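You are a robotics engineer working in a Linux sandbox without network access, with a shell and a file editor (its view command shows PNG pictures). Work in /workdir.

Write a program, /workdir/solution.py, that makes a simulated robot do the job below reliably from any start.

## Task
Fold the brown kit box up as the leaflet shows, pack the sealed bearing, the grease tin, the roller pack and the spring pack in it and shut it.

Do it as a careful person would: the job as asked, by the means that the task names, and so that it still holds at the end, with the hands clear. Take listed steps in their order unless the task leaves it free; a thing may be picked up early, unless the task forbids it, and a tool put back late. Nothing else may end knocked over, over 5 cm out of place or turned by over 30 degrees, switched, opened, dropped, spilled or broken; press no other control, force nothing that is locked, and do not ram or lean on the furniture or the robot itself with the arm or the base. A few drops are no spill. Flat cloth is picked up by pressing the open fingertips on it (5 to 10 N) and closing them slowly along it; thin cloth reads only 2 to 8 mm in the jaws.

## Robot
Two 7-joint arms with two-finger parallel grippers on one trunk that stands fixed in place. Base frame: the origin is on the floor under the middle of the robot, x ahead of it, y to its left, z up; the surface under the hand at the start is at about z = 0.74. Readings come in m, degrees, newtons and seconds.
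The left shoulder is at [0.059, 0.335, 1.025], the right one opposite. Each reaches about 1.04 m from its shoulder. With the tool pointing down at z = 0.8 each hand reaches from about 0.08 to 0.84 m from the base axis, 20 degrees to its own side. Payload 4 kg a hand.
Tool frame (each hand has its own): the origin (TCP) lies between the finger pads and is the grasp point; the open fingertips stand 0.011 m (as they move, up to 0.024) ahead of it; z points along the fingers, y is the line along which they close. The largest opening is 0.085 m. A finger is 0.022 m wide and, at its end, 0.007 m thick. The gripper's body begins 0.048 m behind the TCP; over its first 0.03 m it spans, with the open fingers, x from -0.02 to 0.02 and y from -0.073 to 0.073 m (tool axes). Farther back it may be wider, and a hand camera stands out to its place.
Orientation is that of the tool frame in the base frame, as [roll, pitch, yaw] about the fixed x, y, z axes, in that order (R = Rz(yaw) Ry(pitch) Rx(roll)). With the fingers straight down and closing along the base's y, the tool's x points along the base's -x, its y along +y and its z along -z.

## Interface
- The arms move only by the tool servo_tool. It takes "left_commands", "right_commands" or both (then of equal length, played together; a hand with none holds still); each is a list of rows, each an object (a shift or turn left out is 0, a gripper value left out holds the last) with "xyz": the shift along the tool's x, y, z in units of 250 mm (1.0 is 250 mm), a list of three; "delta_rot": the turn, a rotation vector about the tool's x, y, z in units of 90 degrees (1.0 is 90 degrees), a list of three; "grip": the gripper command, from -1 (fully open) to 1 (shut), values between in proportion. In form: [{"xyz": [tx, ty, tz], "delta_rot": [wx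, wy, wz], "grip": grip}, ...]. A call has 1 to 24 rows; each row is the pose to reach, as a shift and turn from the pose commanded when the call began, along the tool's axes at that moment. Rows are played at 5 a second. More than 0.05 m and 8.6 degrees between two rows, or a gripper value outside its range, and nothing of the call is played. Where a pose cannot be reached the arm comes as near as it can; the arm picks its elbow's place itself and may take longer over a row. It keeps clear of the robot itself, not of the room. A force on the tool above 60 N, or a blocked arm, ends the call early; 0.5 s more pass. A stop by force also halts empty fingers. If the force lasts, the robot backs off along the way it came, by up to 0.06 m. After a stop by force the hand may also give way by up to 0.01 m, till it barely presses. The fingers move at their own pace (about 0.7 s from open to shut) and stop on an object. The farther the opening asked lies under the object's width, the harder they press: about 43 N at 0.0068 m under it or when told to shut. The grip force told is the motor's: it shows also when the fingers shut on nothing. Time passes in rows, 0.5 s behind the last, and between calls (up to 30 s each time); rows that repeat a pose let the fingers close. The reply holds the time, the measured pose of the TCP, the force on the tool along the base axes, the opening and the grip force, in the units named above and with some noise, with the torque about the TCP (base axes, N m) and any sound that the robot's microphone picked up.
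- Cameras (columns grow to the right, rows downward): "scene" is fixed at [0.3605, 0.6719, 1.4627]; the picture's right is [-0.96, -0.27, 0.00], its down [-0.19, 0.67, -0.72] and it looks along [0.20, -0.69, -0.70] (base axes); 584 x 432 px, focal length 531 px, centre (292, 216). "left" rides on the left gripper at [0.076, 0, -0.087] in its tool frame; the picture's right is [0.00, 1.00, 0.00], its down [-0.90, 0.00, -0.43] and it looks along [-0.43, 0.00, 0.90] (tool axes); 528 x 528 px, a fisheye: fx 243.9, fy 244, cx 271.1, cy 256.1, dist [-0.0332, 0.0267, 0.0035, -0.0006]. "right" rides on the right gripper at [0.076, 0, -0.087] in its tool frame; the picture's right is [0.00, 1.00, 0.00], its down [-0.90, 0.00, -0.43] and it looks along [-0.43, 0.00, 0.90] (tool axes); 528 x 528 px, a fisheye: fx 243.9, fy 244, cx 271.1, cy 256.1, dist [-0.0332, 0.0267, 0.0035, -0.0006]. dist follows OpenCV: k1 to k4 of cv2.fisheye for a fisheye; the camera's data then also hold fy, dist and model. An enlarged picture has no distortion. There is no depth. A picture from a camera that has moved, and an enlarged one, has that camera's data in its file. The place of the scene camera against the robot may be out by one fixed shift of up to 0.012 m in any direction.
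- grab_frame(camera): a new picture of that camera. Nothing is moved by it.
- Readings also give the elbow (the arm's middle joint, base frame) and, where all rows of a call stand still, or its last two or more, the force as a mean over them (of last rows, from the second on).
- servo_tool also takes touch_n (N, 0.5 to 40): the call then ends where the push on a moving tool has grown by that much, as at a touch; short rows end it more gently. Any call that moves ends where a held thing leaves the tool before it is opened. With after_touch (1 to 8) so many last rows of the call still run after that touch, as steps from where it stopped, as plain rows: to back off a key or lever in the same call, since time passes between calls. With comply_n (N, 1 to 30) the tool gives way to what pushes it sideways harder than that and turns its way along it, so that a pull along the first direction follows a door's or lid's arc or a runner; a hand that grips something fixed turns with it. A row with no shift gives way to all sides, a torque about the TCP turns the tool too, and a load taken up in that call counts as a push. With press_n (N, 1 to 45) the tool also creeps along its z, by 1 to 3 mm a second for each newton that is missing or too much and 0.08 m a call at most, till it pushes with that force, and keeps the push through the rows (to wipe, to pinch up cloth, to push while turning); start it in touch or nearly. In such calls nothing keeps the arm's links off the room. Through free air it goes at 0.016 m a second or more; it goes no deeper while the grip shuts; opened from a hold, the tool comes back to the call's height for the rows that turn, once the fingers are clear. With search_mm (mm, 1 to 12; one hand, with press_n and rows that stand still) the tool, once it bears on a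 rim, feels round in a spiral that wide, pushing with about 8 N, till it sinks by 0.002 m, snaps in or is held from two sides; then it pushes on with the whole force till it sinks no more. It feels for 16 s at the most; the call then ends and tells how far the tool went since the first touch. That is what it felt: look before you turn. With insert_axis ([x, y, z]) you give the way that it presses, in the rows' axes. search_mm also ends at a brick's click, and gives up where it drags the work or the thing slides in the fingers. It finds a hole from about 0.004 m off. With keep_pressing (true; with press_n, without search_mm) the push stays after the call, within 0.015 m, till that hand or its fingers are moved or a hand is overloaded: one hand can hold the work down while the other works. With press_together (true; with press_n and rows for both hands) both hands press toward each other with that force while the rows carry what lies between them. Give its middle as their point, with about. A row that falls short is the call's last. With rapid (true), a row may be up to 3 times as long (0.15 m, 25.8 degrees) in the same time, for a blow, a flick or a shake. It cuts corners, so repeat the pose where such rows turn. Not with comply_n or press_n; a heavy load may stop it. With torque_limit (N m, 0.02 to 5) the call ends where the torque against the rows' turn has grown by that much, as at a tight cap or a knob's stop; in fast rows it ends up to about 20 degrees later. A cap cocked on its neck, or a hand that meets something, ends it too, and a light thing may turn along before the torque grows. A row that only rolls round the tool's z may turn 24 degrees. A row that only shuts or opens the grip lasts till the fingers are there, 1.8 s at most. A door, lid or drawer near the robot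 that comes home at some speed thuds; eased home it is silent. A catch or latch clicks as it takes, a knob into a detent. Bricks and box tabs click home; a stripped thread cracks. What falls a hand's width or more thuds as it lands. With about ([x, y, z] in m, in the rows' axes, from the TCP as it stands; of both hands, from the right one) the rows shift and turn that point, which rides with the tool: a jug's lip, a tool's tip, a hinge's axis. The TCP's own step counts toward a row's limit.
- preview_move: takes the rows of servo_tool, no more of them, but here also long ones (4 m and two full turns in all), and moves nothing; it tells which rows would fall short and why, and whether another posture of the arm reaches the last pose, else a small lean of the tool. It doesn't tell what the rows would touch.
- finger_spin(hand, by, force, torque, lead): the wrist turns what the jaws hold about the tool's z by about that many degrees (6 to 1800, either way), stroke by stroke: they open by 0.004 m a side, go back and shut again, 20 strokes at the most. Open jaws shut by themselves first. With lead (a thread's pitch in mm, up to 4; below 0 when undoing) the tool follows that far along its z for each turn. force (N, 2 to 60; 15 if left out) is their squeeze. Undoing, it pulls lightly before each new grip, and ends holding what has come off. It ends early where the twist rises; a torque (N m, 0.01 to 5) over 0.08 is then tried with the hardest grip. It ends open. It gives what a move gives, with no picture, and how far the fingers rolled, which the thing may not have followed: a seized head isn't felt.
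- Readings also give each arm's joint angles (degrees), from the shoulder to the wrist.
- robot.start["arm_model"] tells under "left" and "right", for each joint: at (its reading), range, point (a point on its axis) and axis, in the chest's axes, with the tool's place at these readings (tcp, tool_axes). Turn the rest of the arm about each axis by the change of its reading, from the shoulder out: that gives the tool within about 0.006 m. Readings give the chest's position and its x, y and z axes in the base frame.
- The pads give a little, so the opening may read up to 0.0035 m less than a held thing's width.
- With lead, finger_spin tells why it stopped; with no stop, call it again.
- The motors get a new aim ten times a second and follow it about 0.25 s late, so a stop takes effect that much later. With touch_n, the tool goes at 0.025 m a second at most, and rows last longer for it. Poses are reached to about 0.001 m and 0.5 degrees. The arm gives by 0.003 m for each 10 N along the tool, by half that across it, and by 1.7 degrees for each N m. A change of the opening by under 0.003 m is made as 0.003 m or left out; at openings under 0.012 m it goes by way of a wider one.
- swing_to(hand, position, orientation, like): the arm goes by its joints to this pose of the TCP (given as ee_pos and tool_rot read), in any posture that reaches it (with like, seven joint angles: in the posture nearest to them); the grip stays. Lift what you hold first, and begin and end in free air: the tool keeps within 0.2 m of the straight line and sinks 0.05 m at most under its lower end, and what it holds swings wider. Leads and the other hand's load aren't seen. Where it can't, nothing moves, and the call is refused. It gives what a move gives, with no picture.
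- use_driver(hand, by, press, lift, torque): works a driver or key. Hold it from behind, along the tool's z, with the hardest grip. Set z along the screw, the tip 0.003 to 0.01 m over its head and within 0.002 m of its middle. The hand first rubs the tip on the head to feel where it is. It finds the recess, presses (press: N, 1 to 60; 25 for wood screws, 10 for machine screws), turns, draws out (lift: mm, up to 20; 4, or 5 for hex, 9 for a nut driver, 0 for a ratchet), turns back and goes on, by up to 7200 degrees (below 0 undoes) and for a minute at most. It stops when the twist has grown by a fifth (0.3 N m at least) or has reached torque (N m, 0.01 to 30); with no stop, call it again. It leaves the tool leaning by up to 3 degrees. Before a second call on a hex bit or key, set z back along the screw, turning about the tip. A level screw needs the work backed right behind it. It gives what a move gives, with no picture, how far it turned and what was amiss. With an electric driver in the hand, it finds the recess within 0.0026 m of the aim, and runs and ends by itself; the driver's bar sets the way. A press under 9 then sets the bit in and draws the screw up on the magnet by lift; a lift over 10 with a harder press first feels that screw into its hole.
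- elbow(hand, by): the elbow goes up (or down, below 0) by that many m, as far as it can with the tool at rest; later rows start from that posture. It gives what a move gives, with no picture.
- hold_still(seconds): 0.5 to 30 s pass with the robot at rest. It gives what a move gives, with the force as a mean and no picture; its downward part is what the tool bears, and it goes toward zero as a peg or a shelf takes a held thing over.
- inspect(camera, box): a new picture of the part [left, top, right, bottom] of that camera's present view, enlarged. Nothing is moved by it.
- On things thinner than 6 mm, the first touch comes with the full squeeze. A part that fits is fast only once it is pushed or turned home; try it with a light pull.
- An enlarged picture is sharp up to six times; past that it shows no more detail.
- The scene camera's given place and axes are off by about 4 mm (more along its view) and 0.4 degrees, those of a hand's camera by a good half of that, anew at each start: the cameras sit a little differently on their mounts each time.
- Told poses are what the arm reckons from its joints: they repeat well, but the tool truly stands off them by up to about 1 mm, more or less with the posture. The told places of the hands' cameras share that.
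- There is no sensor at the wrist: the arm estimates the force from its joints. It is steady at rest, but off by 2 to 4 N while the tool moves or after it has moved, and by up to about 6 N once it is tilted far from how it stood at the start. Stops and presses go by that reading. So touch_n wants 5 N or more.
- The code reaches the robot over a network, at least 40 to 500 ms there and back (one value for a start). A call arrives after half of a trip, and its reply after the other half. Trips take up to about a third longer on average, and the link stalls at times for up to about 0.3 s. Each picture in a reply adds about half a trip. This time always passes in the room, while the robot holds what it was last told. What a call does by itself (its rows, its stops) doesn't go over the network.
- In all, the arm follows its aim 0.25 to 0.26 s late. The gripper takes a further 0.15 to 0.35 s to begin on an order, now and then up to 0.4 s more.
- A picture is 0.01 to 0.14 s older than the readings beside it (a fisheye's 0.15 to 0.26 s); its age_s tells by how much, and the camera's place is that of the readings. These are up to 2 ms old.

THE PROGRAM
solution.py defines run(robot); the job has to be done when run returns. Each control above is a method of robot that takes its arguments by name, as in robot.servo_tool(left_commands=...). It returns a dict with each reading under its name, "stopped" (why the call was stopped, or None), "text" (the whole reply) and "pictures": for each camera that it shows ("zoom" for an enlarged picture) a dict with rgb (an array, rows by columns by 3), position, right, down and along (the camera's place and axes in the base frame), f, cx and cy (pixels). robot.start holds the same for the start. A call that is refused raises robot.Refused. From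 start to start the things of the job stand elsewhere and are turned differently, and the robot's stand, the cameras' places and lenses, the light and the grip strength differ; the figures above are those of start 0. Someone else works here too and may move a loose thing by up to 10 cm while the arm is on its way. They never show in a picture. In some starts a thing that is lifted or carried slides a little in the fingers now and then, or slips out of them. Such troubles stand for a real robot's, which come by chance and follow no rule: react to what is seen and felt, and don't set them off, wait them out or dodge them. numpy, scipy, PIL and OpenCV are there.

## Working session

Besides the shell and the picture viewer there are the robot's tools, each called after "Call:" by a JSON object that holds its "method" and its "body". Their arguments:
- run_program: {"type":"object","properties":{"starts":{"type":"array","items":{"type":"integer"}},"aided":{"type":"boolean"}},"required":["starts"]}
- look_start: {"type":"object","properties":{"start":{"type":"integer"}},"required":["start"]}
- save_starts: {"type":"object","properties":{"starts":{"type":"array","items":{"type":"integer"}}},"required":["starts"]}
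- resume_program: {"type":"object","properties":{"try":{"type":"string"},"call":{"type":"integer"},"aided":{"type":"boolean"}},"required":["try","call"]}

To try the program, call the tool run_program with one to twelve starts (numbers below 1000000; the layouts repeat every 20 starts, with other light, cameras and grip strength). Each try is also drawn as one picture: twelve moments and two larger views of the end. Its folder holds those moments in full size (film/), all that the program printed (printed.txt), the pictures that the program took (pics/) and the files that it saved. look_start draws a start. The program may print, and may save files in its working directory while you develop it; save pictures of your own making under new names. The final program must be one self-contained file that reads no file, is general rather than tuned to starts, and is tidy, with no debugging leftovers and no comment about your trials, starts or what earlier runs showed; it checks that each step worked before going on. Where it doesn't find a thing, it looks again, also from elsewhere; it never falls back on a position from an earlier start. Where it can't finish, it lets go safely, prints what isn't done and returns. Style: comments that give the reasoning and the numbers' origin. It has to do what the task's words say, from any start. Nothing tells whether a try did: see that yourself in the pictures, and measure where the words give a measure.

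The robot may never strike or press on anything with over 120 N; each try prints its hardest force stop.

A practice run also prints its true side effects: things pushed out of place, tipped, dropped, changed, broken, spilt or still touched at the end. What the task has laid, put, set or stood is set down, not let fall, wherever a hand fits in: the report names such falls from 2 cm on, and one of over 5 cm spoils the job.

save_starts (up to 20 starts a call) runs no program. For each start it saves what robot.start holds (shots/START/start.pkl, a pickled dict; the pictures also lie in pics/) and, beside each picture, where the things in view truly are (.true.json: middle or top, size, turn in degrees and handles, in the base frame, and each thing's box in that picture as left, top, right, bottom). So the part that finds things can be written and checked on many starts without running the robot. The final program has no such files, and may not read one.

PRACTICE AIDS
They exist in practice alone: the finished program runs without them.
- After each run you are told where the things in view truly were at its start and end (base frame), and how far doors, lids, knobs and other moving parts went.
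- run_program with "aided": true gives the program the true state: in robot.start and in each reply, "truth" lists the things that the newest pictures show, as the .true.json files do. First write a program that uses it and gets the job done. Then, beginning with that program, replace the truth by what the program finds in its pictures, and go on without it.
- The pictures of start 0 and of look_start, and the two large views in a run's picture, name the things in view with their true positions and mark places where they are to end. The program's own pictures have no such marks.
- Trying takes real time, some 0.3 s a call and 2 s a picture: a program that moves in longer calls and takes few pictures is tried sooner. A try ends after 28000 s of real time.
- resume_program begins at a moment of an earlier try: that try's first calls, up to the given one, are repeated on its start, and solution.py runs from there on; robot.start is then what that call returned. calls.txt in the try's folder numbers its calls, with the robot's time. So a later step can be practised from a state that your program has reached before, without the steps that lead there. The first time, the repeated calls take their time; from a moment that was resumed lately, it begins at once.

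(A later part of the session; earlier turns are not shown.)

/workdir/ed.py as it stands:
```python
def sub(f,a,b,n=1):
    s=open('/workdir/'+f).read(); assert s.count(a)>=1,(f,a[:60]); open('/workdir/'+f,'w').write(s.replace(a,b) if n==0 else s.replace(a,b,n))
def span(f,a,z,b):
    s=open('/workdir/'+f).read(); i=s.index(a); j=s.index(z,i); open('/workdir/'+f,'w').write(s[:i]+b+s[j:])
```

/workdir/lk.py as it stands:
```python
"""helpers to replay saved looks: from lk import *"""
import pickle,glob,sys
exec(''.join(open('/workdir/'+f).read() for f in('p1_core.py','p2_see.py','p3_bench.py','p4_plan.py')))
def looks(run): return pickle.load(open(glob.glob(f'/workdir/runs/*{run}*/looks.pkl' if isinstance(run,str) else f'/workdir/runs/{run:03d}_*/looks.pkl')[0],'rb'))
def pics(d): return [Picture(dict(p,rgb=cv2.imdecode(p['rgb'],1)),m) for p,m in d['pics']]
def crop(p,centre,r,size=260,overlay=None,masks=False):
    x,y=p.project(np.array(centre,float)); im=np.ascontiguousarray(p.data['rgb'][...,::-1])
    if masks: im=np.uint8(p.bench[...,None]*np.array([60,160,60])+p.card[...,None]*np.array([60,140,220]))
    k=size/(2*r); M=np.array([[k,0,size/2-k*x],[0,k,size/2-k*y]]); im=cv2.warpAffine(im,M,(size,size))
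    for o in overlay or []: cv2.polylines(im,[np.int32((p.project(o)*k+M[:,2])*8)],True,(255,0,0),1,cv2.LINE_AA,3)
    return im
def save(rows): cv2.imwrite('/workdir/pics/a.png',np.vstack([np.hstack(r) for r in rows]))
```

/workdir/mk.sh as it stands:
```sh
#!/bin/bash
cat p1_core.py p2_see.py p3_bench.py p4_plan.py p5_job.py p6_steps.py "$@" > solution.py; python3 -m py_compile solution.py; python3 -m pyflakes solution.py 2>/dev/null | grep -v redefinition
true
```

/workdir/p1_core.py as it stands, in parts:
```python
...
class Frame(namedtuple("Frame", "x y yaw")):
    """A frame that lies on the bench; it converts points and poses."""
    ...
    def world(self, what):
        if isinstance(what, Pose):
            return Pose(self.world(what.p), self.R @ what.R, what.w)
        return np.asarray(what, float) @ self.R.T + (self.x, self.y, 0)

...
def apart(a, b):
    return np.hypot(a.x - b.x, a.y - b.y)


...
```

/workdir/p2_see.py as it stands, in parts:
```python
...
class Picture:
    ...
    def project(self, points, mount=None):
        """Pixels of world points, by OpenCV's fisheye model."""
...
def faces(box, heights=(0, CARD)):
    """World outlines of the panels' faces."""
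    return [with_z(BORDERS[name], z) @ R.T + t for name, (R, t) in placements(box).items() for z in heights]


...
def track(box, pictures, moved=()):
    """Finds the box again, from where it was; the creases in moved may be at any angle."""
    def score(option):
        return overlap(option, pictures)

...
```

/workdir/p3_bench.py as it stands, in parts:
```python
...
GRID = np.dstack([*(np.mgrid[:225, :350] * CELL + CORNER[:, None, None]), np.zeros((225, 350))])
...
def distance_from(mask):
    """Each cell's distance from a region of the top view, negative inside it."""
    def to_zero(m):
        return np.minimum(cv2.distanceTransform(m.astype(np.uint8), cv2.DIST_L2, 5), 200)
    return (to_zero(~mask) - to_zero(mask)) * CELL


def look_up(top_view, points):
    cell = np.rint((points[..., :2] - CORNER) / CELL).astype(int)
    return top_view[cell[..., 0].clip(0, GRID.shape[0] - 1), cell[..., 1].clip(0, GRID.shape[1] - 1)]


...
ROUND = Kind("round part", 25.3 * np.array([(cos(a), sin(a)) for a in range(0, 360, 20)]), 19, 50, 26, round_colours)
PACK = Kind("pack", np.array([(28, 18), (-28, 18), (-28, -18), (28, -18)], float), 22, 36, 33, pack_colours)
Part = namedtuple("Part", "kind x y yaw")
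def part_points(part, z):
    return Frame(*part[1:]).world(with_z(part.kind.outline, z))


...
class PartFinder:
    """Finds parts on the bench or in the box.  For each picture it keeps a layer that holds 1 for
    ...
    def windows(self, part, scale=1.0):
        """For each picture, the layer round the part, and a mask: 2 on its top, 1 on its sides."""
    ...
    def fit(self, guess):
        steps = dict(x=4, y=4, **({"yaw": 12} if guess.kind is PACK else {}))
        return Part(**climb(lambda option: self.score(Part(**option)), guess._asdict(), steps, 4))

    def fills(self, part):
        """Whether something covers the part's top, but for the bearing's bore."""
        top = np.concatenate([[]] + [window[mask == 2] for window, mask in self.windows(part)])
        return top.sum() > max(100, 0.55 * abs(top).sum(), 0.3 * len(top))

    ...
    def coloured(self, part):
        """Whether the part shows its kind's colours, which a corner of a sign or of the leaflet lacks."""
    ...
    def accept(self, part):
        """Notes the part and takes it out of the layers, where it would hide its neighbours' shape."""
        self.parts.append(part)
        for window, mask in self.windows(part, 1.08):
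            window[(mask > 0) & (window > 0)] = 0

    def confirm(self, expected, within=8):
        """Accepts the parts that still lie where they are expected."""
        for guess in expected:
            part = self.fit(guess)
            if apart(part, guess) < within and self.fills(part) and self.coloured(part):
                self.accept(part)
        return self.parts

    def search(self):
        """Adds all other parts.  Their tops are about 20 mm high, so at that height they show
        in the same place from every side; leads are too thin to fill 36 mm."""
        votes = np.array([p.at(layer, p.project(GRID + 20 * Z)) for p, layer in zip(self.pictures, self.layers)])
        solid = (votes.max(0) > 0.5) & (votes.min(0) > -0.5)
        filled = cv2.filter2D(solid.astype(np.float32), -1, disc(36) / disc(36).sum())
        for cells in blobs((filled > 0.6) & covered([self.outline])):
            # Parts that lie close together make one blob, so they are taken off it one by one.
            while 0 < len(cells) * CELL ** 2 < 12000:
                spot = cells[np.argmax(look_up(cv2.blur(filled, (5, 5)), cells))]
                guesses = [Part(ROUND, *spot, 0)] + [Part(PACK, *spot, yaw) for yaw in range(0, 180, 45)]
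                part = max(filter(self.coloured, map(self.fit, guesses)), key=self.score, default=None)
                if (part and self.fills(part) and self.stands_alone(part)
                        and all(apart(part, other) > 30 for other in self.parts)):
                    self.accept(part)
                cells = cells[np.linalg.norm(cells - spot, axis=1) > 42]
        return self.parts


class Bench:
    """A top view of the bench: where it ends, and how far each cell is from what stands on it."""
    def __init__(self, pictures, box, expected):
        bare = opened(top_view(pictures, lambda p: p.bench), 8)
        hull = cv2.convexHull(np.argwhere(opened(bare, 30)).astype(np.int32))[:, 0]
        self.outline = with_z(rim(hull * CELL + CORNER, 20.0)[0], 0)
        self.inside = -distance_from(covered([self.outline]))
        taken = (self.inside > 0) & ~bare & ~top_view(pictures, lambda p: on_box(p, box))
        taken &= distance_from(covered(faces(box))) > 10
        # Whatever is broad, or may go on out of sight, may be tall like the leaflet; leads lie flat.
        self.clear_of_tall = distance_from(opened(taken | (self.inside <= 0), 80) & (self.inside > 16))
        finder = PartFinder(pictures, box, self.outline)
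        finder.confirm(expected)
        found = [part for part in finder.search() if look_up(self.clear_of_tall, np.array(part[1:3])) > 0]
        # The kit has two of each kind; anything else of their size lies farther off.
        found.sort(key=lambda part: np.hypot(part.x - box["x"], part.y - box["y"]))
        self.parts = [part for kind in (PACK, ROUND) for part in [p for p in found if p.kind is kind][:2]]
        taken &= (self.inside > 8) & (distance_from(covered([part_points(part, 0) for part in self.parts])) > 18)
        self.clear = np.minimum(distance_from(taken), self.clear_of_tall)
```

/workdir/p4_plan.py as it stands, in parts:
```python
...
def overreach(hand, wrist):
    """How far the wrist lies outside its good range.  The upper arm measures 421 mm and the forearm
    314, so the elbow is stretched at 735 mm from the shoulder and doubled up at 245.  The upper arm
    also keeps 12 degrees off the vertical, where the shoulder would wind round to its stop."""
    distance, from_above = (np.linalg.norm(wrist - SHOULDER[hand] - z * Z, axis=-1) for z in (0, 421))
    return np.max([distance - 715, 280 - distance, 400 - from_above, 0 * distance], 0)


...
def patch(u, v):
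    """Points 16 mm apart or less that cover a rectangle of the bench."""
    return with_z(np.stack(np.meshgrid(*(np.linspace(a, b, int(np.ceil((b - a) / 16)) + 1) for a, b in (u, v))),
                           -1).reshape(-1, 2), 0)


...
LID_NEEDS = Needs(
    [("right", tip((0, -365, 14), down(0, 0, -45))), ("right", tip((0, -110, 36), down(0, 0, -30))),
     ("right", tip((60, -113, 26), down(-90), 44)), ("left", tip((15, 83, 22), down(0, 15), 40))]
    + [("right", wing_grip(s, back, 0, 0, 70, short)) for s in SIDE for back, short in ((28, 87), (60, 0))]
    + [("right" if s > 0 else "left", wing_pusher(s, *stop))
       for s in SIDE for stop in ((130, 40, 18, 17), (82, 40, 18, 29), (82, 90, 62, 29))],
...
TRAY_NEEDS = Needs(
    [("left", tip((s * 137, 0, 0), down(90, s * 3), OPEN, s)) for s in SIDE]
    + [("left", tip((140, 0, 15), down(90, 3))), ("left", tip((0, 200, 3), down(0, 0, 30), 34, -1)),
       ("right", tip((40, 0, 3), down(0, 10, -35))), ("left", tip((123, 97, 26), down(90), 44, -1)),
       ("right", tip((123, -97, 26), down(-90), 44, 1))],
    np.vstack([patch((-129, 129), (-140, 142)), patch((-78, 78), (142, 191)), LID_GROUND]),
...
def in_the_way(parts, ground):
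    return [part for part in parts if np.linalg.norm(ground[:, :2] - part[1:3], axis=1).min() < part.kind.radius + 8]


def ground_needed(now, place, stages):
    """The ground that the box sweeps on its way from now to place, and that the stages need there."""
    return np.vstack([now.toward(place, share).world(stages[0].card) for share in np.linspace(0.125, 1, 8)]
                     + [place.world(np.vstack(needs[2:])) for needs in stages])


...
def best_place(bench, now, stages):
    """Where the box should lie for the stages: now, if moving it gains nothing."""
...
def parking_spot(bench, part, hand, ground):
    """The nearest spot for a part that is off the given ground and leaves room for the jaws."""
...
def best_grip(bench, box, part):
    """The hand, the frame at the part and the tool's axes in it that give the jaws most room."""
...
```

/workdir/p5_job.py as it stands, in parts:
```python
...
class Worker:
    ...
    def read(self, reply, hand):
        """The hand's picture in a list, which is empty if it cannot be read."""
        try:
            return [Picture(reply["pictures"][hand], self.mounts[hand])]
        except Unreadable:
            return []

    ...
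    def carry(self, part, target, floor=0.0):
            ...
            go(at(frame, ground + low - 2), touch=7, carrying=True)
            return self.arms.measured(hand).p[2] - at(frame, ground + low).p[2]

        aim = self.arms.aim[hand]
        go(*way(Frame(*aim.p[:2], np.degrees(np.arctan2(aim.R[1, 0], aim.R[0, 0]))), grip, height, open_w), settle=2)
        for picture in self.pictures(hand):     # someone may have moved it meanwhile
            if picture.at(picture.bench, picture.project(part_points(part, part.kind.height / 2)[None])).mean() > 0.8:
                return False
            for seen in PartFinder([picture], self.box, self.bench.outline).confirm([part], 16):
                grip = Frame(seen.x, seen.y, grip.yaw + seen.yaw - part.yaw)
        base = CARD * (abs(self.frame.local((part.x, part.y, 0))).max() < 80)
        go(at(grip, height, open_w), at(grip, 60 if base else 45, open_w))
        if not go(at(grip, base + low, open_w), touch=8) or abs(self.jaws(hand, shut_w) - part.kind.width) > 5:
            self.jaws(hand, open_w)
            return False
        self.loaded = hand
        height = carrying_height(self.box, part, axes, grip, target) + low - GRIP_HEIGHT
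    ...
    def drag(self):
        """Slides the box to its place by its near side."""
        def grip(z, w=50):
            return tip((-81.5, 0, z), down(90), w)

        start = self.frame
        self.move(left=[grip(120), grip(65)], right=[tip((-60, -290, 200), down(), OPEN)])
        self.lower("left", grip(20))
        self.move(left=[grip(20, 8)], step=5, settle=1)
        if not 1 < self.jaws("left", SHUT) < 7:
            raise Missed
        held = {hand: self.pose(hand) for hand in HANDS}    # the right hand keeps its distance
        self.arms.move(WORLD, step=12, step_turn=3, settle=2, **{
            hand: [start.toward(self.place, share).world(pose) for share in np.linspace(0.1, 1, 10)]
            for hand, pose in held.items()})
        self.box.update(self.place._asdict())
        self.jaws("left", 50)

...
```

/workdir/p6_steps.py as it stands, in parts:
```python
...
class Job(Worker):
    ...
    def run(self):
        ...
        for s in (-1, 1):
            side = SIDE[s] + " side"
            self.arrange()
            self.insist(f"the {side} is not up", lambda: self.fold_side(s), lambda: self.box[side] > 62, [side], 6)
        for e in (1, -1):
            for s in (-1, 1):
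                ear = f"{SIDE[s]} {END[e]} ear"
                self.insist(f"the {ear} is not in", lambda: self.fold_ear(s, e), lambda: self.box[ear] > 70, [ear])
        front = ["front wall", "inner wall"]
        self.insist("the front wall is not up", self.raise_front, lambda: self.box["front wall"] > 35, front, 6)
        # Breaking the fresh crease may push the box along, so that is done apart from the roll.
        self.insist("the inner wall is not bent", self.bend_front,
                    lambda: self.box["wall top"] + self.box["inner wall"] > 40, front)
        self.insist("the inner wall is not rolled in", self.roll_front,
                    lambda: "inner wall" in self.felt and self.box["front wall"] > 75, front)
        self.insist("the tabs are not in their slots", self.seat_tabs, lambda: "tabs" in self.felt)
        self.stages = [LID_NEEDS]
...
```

```bash
cd /workdir && cat > /tmp/t.py <<'E'
import sys; sys.path.insert(0,'/workdir')
from lk import *
D=looks('086_start200')
rows=[]
exp=[Part(PACK,567,20,0),Part(PACK,499,20,0),Part(ROUND,500,80,0),Part(ROUND,566,80,0)]
for k in (30,31):
    d=D[k]; P=pics(d); box=track(d['box'],P); B=Bench(P,box,exp[:3] if k==30 else exp)
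    print(k,[(p.kind.name[0],*np.round(p[1:])) for p in B.parts])
    f=PartFinder(P,box,B.outline)
    for g in exp:
        p=f.fit(g); top=np.concatenate([w[m==2] for w,m in f.windows(p)]); print('  ',np.round(p[1:]),f.score(p),f.score(g),f.fills(p),f.coloured(p),top.sum(),abs(top).sum(),len(top))
    if k==31:
        rows.append([crop(p,(533,50,20),75,330,[part_points(q,20) for q in B.parts]) for p in P])
        for p,l in zip(P,f.layers): p.data=dict(p.data,rgb=np.uint8(np.dstack([l*100+120]*3)))
        rows.append([crop(p,(533,50,20),75,330) for p in P])
save(rows)
E
python3 /tmp/t.py
```

```text
30 [('p', np.float64(498.0), np.float64(27.0), np.float64(-12.0)), ('p', np.float64(568.0), np.float64(18.0), np.float64(0.0)), ('r', np.float64(498.0), np.float64(80.0), np.float64(0.0)), ('r', np.float64(586.0), np.float64(307.0), np.float64(0.0))]
   [568.  18.   0.] 2379.0 2341.0 True True 1812.0 1886.0 2388
   [504.  28. -36.] 1927.0 1832.0 True True 1309.0 1411.0 2444
   [498.  76.   0.] 2086.0 1986.0 True True 1732.0 1992.0 2398
   [572.  18.   0.] 2055.0 -1949.0 True True 1746.0 1830.0 2268
31 [('p', np.float64(499.0), np.float64(24.0), np.float64(-24.0)), ('p', np.float64(568.0), np.float64(22.0), np.float64(2.0)), ('r', np.float64(499.0), np.float64(80.0), np.float64(0.0)), ('r', np.float64(567.0), np.float64(80.0), np.float64(0.0))]
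   [568.  22.   2.] 2394.0 2380.0 True True 1831.0 1895.0 2389
   [505.  28. -36.] 1979.0 1853.0 True True 1357.0 1437.0 2450
   [498.  77.   0.] 2093.0 2002.0 True True 1767.0 1991.0 2395
   [567.  80.   0.] 2241.0 2216.0 True True 1955.0 1977.0 2348
```

View /workdir/pics/a.png

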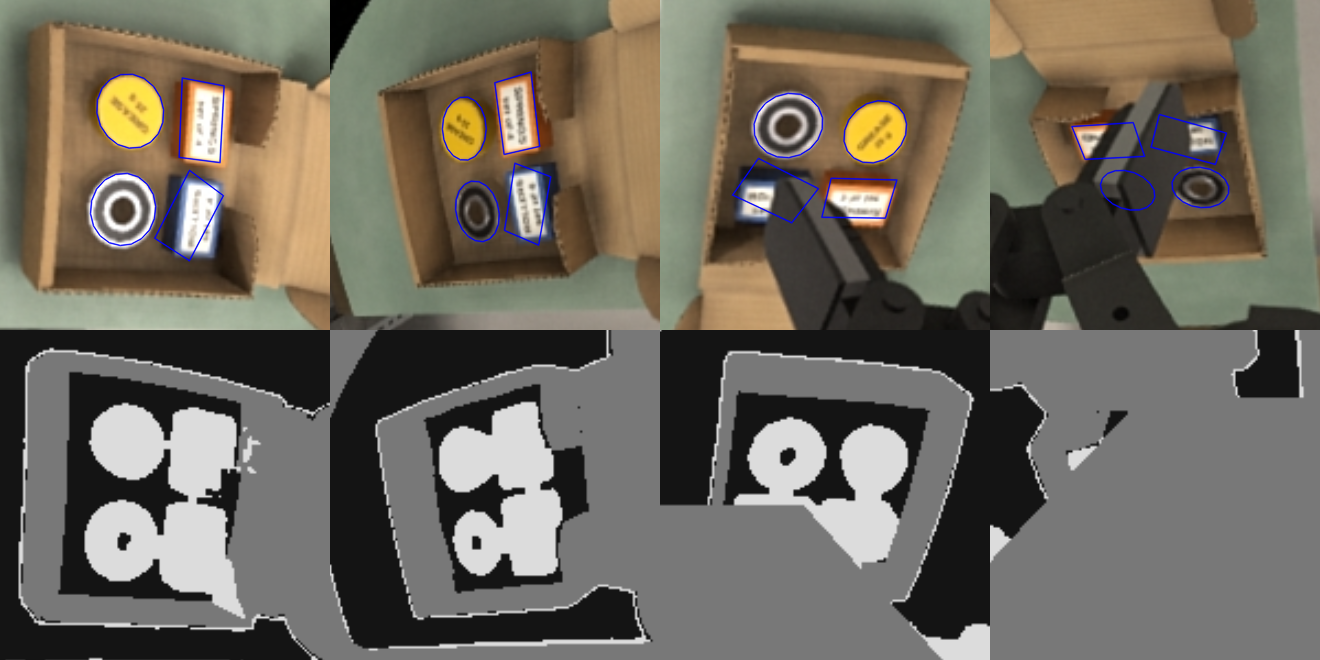

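```bash
cd /workdir && cat > /tmp/t.py <<'E'
import sys; sys.path.insert(0,'/workdir')
from lk import *
from multiprocessing import Pool
SL=[(PACK, 34, -38), (PACK, -34, -38), (ROUND, 33, 22), (ROUND, -33, 22)]
def one(f):
    D=[d for d in pickle.load(open(f,'rb')) if 'pack' in d['where']]
    if not D: return ''
    d=D[-1]; P=pics(d); box=track(d['box'],P); F=Frame(box['x'],box['y'],box['yaw'])
    exp=[Part(k,*F.world((u,v,0))[:2],F.yaw) for k,u,v in SL]; B=Bench(P,box,exp); pf=PartFinder(P,box,B.outline); o=''
    for g in exp:
        p=pf.fit(g); r=pf.score(p)/pf.score(g)
        if r>1.06 or apart(p,g)>5.5 or not pf.fills(g) or not pf.coloured(g): o+=f' {g.kind.name[0]}{r:.2f}/{apart(p,g):.0f}/{p.yaw-g.yaw:.0f}'+'F'*(not pf.fills(g))+'C'*(not pf.coloured(g))
        pf.accept(g)
    return f.split('/')[-2][:3]+'_'+f.split('start')[1].split('/')[0]+o+'; ' if o else ''
with Pool(2) as p: print(''.join(p.map(one,sorted(glob.glob('/workdir/runs/07[379]*/looks.pkl')+glob.glob('/workdir/runs/086*/looks.pkl')))))
E
python3 /tmp/t.py; grep "carry\|moved [sgr]\|heard\|stop\|place" runs/086_start105/log.txt | cut -c1-135 | head -22
```

```text
073_21 p1.07/4/3; 073_65 p1.06/9/36; 073_71 p1.10/6/-3; 077_24 p1.07/3/-6; 077_37 r1.09/4/0; 086_105 p1.17/6/12; 
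   place [550.  44.   0.] cost 403 [('p', 470, -177), ('p', 466, -278), ('r', 599, 380), ('r', 504, 391)]
   carry p [ 470. -177.   18.] -> [ 436. -544.   18.] True
   moved roller pack [0.469, -0.178, 0.751] -> [0.435, -0.544, 0.751] tilt 0
   place [550.  44.   0.] cost 283 [('p', 465, -278), ('p', 436, -543), ('r', 599, 381), ('r', 504, 391)]
   carry p [ 465. -278.   33.] -> [ 428. -376.   33.] True
   moved spring pack [0.465, -0.28, 0.751] -> [0.429, -0.376, 0.751] tilt 0
   place [550.  44.   0.] cost 163 [('p', 434, -373), ('p', 436, -543), ('r', 598, 381), ('r', 504, 391)]
   place [550.  44.   0.] cost 163 [('p', 434, -374), ('p', 436, -542), ('r', 600, 381), ('r', 504, 392)]
    press_wall:1460 heard: click, click
   place [551.  45.   0.] cost 1 [('p', 434, -374), ('p', 437, -542), ('r', 598, 381), ('r', 504, 391)]
   stop carry:1155 stopped in row 2 (right hand): the force on the tool changed by as muc
   carry p [ 433. -374.   27.] -> [517.   9.   0.] False
   carry p [ 433. -374.   27.] -> [517.   9.   0.] True
   moved spring pack [0.429, -0.376, 0.751] -> [0.513, 0.009, 0.754] tilt 0
   carry p [ 436. -542.   16.] -> [585.  10.   0.] True
   moved roller pack [0.435, -0.544, 0.751] -> [0.584, 0.01, 0.754] tilt 0
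   carry r [600. 382.   0.] -> [584.  70.   0.] True
   moved grease tin [0.6, 0.381, 0.75] -> [0.586, 0.07, 0.753] tilt 0
   carry r [504. 391.   0.] -> [518.  69.   0.] True
   moved sealed bearing [0.504, 0.393, 0.749] -> [0.519, 0.07, 0.752] tilt 0
```

```bash
cd /workdir && sed -n 126,205p p4_plan.py
```

```text
    # The floor has to lie on the bench, and the lid's first half too.
    flaws += max(0, 10 - look_up(bench.inside, place.world(patch((-82, 82), (-135, 110)))).min())
    # The wrists' roll allows 15 degrees of yaw at most.
    flaws += 10 * max(0, abs(place.yaw) - 15)
    way = apart(place, now) + 3 * abs(place.yaw - now.yaw)
    moved = in_the_way(bench.parts, ground_needed(now, place, stages))
    return 40 * flaws + way + 60 * (way > 0) + 3 * abs(place.yaw) + 120 * len(moved)


def best_place(bench, now, stages):
    """Where the box should lie for the stages: now, if moving it gains nothing."""
    def score(option):
        return -place_cost(bench, now, Frame(**option), stages)

    seeds = sorted((dict(x=x, y=y, yaw=0.0) for x in range(400, 581, 30) for y in range(-20, 221, 40)), key=score)
    places = [Frame(**climb(score, seed, dict(x=16, y=16, yaw=6), 3)) for seed in seeds[-2:] + [now._asdict()]]
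    return min([now] + places, key=lambda place: place_cost(bench, now, place, stages))


def parking_spot(bench, part, hand, ground):
    """The nearest spot for a part that is off the given ground and leaves room for the jaws."""
    taken = np.zeros(GRID.shape[:2], bool)
    cells = np.rint((ground[:, :2] - CORNER) / CELL).astype(int)
    taken[cells[:, 0].clip(0, taken.shape[0] - 1), cells[:, 1].clip(0, taken.shape[1] - 1)] = True
    others = covered([part_points(other, 0) for other in bench.parts if other is not part])
    room = np.min([distance_from(taken) - part.kind.radius - 16, distance_from(others) - 60, bench.inside - 36,
                   bench.clear - 48, bench.clear_of_tall - 70, -overreach(hand, GRID + 520 * Z)], 0)
    cost = np.linalg.norm(GRID[..., :2] - part[1:3], axis=2) - 40 * room
    return GRID[np.unravel_index(np.argmin(cost), cost.shape)]


def solid_points(box, parts):
    """Points on the card and on the parts, for a hand to keep clear of."""
    points = [part_points(part, part.kind.height) for part in parts]
    for name, (R, t) in placements(box).items():
        corners = PANELS[name].outline
        points.append((patch(*zip(corners.min(0), corners.max(0))) + CARD / 2 * Z) @ R.T + t)
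    points = np.vstack(points)
    return points[points[:, 2] > 8]


def clearance(centres, radii, points):
    return (np.linalg.norm(centres[:, None] - points, axis=2) - radii[:, None]).min(initial=100.0)


GRIP_HEIGHT = 5.0                       # of the fingertips above a part's underside


def best_grip(bench, box, part):
    """The hand, the frame at the part and the tool's axes in it that give the jaws most room."""
    points = solid_points(box, [other for other in bench.parts if apart(other, part) > 25])
    azimuths = range(-180, 180, 15) if part.kind is ROUND else wrap(part.yaw + np.array([0, 180]))
    grips = []
    for hand in HANDS:
        outward = np.degrees(np.arctan2(*(np.array(part[1:3]) - SHOULDER[hand][:2])[::-1]))
        for frame in (Frame(part.x, part.y, float(a)) for a in azimuths):
            pose = within_reach(hand, frame.world(tip((0, 0, GRIP_HEIGHT), down(), part.kind.width + 16)))
            centres, radii = hand_balls(pose)
            # The wrist's roll ends about where the camera faces the arm's own shoulder.
            flaws = (overreach(hand, centres[-1]) + intrusion(bench, centres, radii)
                     + max(0, abs(frame.yaw - outward) - 135) + max(0, 8 - clearance(centres, radii, points)))
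            # A lean that sets one finger lower than the other is worse than one across that.
            lean = abs(pose.R[2, :2]) @ (400, 1600)
            cost = 40 * flaws + lean + 0.2 * abs(frame.yaw) + abs(part.y - SHOULDER[hand][1])
            grips.append((cost, hand, frame, frame.local(pose).R))
    return min(grips, key=lambda grip: grip[0])[1:]


def carrying_height(box, part, axes, start, end):
    """The lowest height of the fingertips at which hand and part pass over the box."""
    points = solid_points(box, [])
    for height in range(40, 250, 15):
        centres, radii = hand_balls(tip((0, 0, height), axes, part.kind.width))
        centres = np.vstack([centres, with_z(rim(part.kind.outline, 12.0)[0], height - GRIP_HEIGHT)])
        radii = np.pad(radii, (0, len(centres) - len(radii)))
        # The points lie 16 mm apart, so the card between them may be 4 mm nearer.
        if all(clearance(start.toward(end, share).world(centres), radii, points) > 16
               for share in np.linspace(0, 1, 40)):
            break
    return height
```

```bash
cd /workdir && cat > /tmp/t.py <<'E'
import sys; sys.path.insert(0,'/workdir')
from lk import *
D=[d for d in looks('086_start105') if 'survey' in d['where']]
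rows=[]
for d in D[1:3]:
    P=pics(d); box=track(d['box'],P); B=Bench(P,box,[])
    sl=(slice(60,130),slice(20,120))
    ims=[]
    for p in P:
        uv=p.project(GRID[sl]).astype(np.float32); up=lambda a:cv2.resize(a,(400,280))
        ims.append(cv2.remap(np.ascontiguousarray(p.data['rgb'][...,::-1]),up(uv[...,0]),up(uv[...,1]),1))
    m=np.uint8(np.dstack([(B.clear<=0)*255,(B.clear>=48)*200,(B.inside<36)*255]))[sl]
    rows.append([ims[1],ims[3],cv2.resize(m,(400,280),interpolation=0)])
save(rows)
E
python3 /tmp/t.py
```

```text
(no output)
```

View /workdir/pics/a.png

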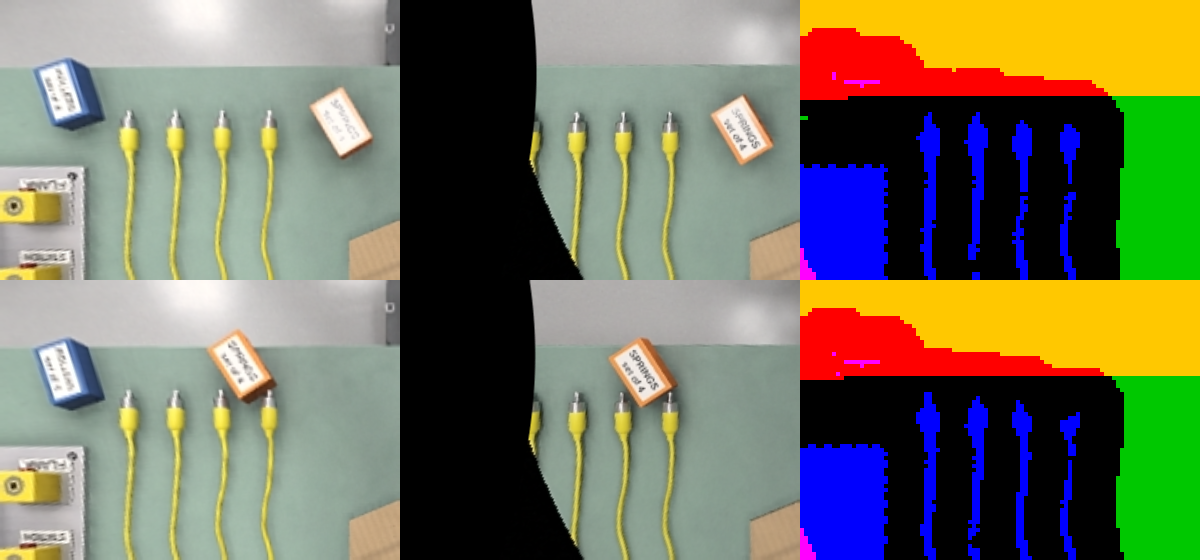

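```bash
cd /workdir && cp p4_plan.py /tmp/p4_old.py && python3 - <<'E'
from ed import *
span('p4_plan.py','    room = np.min([distance_from(taken)','    cost = np.linalg.norm(GRID','''    # Leaning the hand by 12 degrees makes up for 70 mm of reach.
    beyond = overreach(hand, GRID + 520 * Z)
    room = np.min([distance_from(taken) - part.kind.radius - 16, distance_from(others) - 60, bench.inside - 36,
                   bench.clear - 48, bench.clear_of_tall - 70, np.minimum(-beyond / 10, 63 - beyond)], 0)
''')
span('p3_bench.py','    def confirm(self, expected, within=8):','    def search(self):','''    def confirm(self, expected, within, gain):
        """Accepts the parts that still lie about where they are expected.  Neighbours blur a part's
        outline, so it counts as shifted only if that raises its score by the factor gain."""
        for guess in expected:
            part = self.fit(guess)
            if self.score(part) < gain * self.score(guess):
                part = guess
            if apart(part, guess) < within and self.fills(part) and self.coloured(part):
                self.accept(part)
        return self.parts

''')
sub('p3_bench.py','finder.confirm(expected)','finder.confirm(expected, 8, 1.12)')
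sub('p5_job.py','.confirm([part], 16)','.confirm([part], 16, 1)')
E
cat > /tmp/t.py <<'E'
import sys; sys.path.insert(0,'/workdir')
from lk import *
from multiprocessing import Pool
src=open('/tmp/p4_old.py').read(); i=src.index('def parking_spot'); exec(src[i:src.index('def solid_points')].replace('parking_spot','old_spot'))
def one(f):
    s=int(f.split('start')[1].split('/')[0]); o=''
    for d in [d for d in pickle.load(open(f,'rb')) if d['where'].endswith('arrange/survey') and d['box']['front wall']<5]:
        P=pics(d); box=track(d['box'],P)
        if not box: continue
        B=Bench(P,box,[]); F=Frame(box['x'],box['y'],box['yaw']); st=[TRAY_NEEDS,LID_NEEDS]
        if len(B.parts)<4: continue
        place=best_place(B,F,st); g=ground_needed(F,place,st)
        if box['near side']<55: g=np.vstack([g,F.world(patch((-165,-129),(-16,16)))])
        bl=in_the_way(B.parts,g)
        if not bl: continue
        hand,grip,_=best_grip(B,box,bl[0]); g=np.vstack([g,*faces(box)])
        a,b=old_spot(B,bl[0],hand,g),parking_spot(B,bl[0],hand,g)
        t=lambda a:f"({a[0]:.0f},{a[1]:.0f} c{look_up(B.clear,a):.0f} i{look_up(B.inside,a):.0f} t{min(look_up(B.clear_of_tall,a),200):.0f} o{overreach(hand,a+520*Z):.0f})"
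        if np.linalg.norm(a-b)>8 or look_up(B.clear,b)<44: o+=f" {bl[0].kind.name[0]}{t(a)}->{t(b)}"
    return f'{s%20}:{o}\n' if o else ''
F={int(f.split('start')[1].split('/')[0])%20:f for f in sorted(glob.glob('/workdir/runs/07[2379]*/looks.pkl')+glob.glob('/workdir/runs/086*/looks.pkl')+glob.glob('/workdir/runs/066*/looks.pkl'))}
print(sorted(F))
with Pool(2) as p: print(''.join(p.map(one,[F[k] for k in sorted(F)])))
E
python3 /tmp/t.py
```

```text
[0, 1, 2, 3, 4, 5, 6, 7, 8, 9, 10, 11, 12, 13, 14, 15, 16, 17, 18, 19]
5: p(428,-376 c40 i28 t170 o0)->(428,-376 c40 i28 t170 o0)
6: p(564,-292 c59 i220 t176 o0)->(388,-284 c70 i44 t200 o19)
7: r(596,368 c218 i40 t200 o0)->(368,372 c420 i36 t200 o37)
```

```bash
cd /workdir; ls; diff /tmp/p4_old.py p4_plan.py; wc -l p*.py
```

```text
__pycache__
close_e1.py
col.py
dev.py
dry.py
dry2.py
e1.py
ed.py
ev.sh
hm.py
lay.py
lg.sh
lib.py
lid.py
lk.py
mk.sh
mkres.py
mont.py
old
p1_core.py
p2_see.py
p3_bench.py
p4_plan.py
p5_job.py
p6_steps.py
ph.pkl
pics
qq.py
rc.py
rect.py
rl.py
runs
shots
solution.py
start0
t_cal.py
t_col.py
t_ik.py
t_map.py
t_map2.py
t_parts.py
t_ph.py
t_ph2.py
t_plan.py
t_survey.py
t_zoom.py
tab.py
tab2.py
top.py
topv.py
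tr.sh
tray.py
true_poses.json
views
zc.py
150a151,152
>     # Leaning the hand by 12 degrees makes up for 70 mm of reach.
>     beyond = overreach(hand, GRID + 520 * Z)
152c154
<                    bench.clear - 48, bench.clear_of_tall - 70, -overreach(hand, GRID + 520 * Z)], 0)
---
>                    bench.clear - 48, bench.clear_of_tall - 70, np.minimum(-beyond / 10, 63 - beyond)], 0)
  216 p1_core.py
  282 p2_see.py
  203 p3_bench.py
  207 p4_plan.py
  318 p5_job.py
  446 p6_steps.py
 1672 total
```

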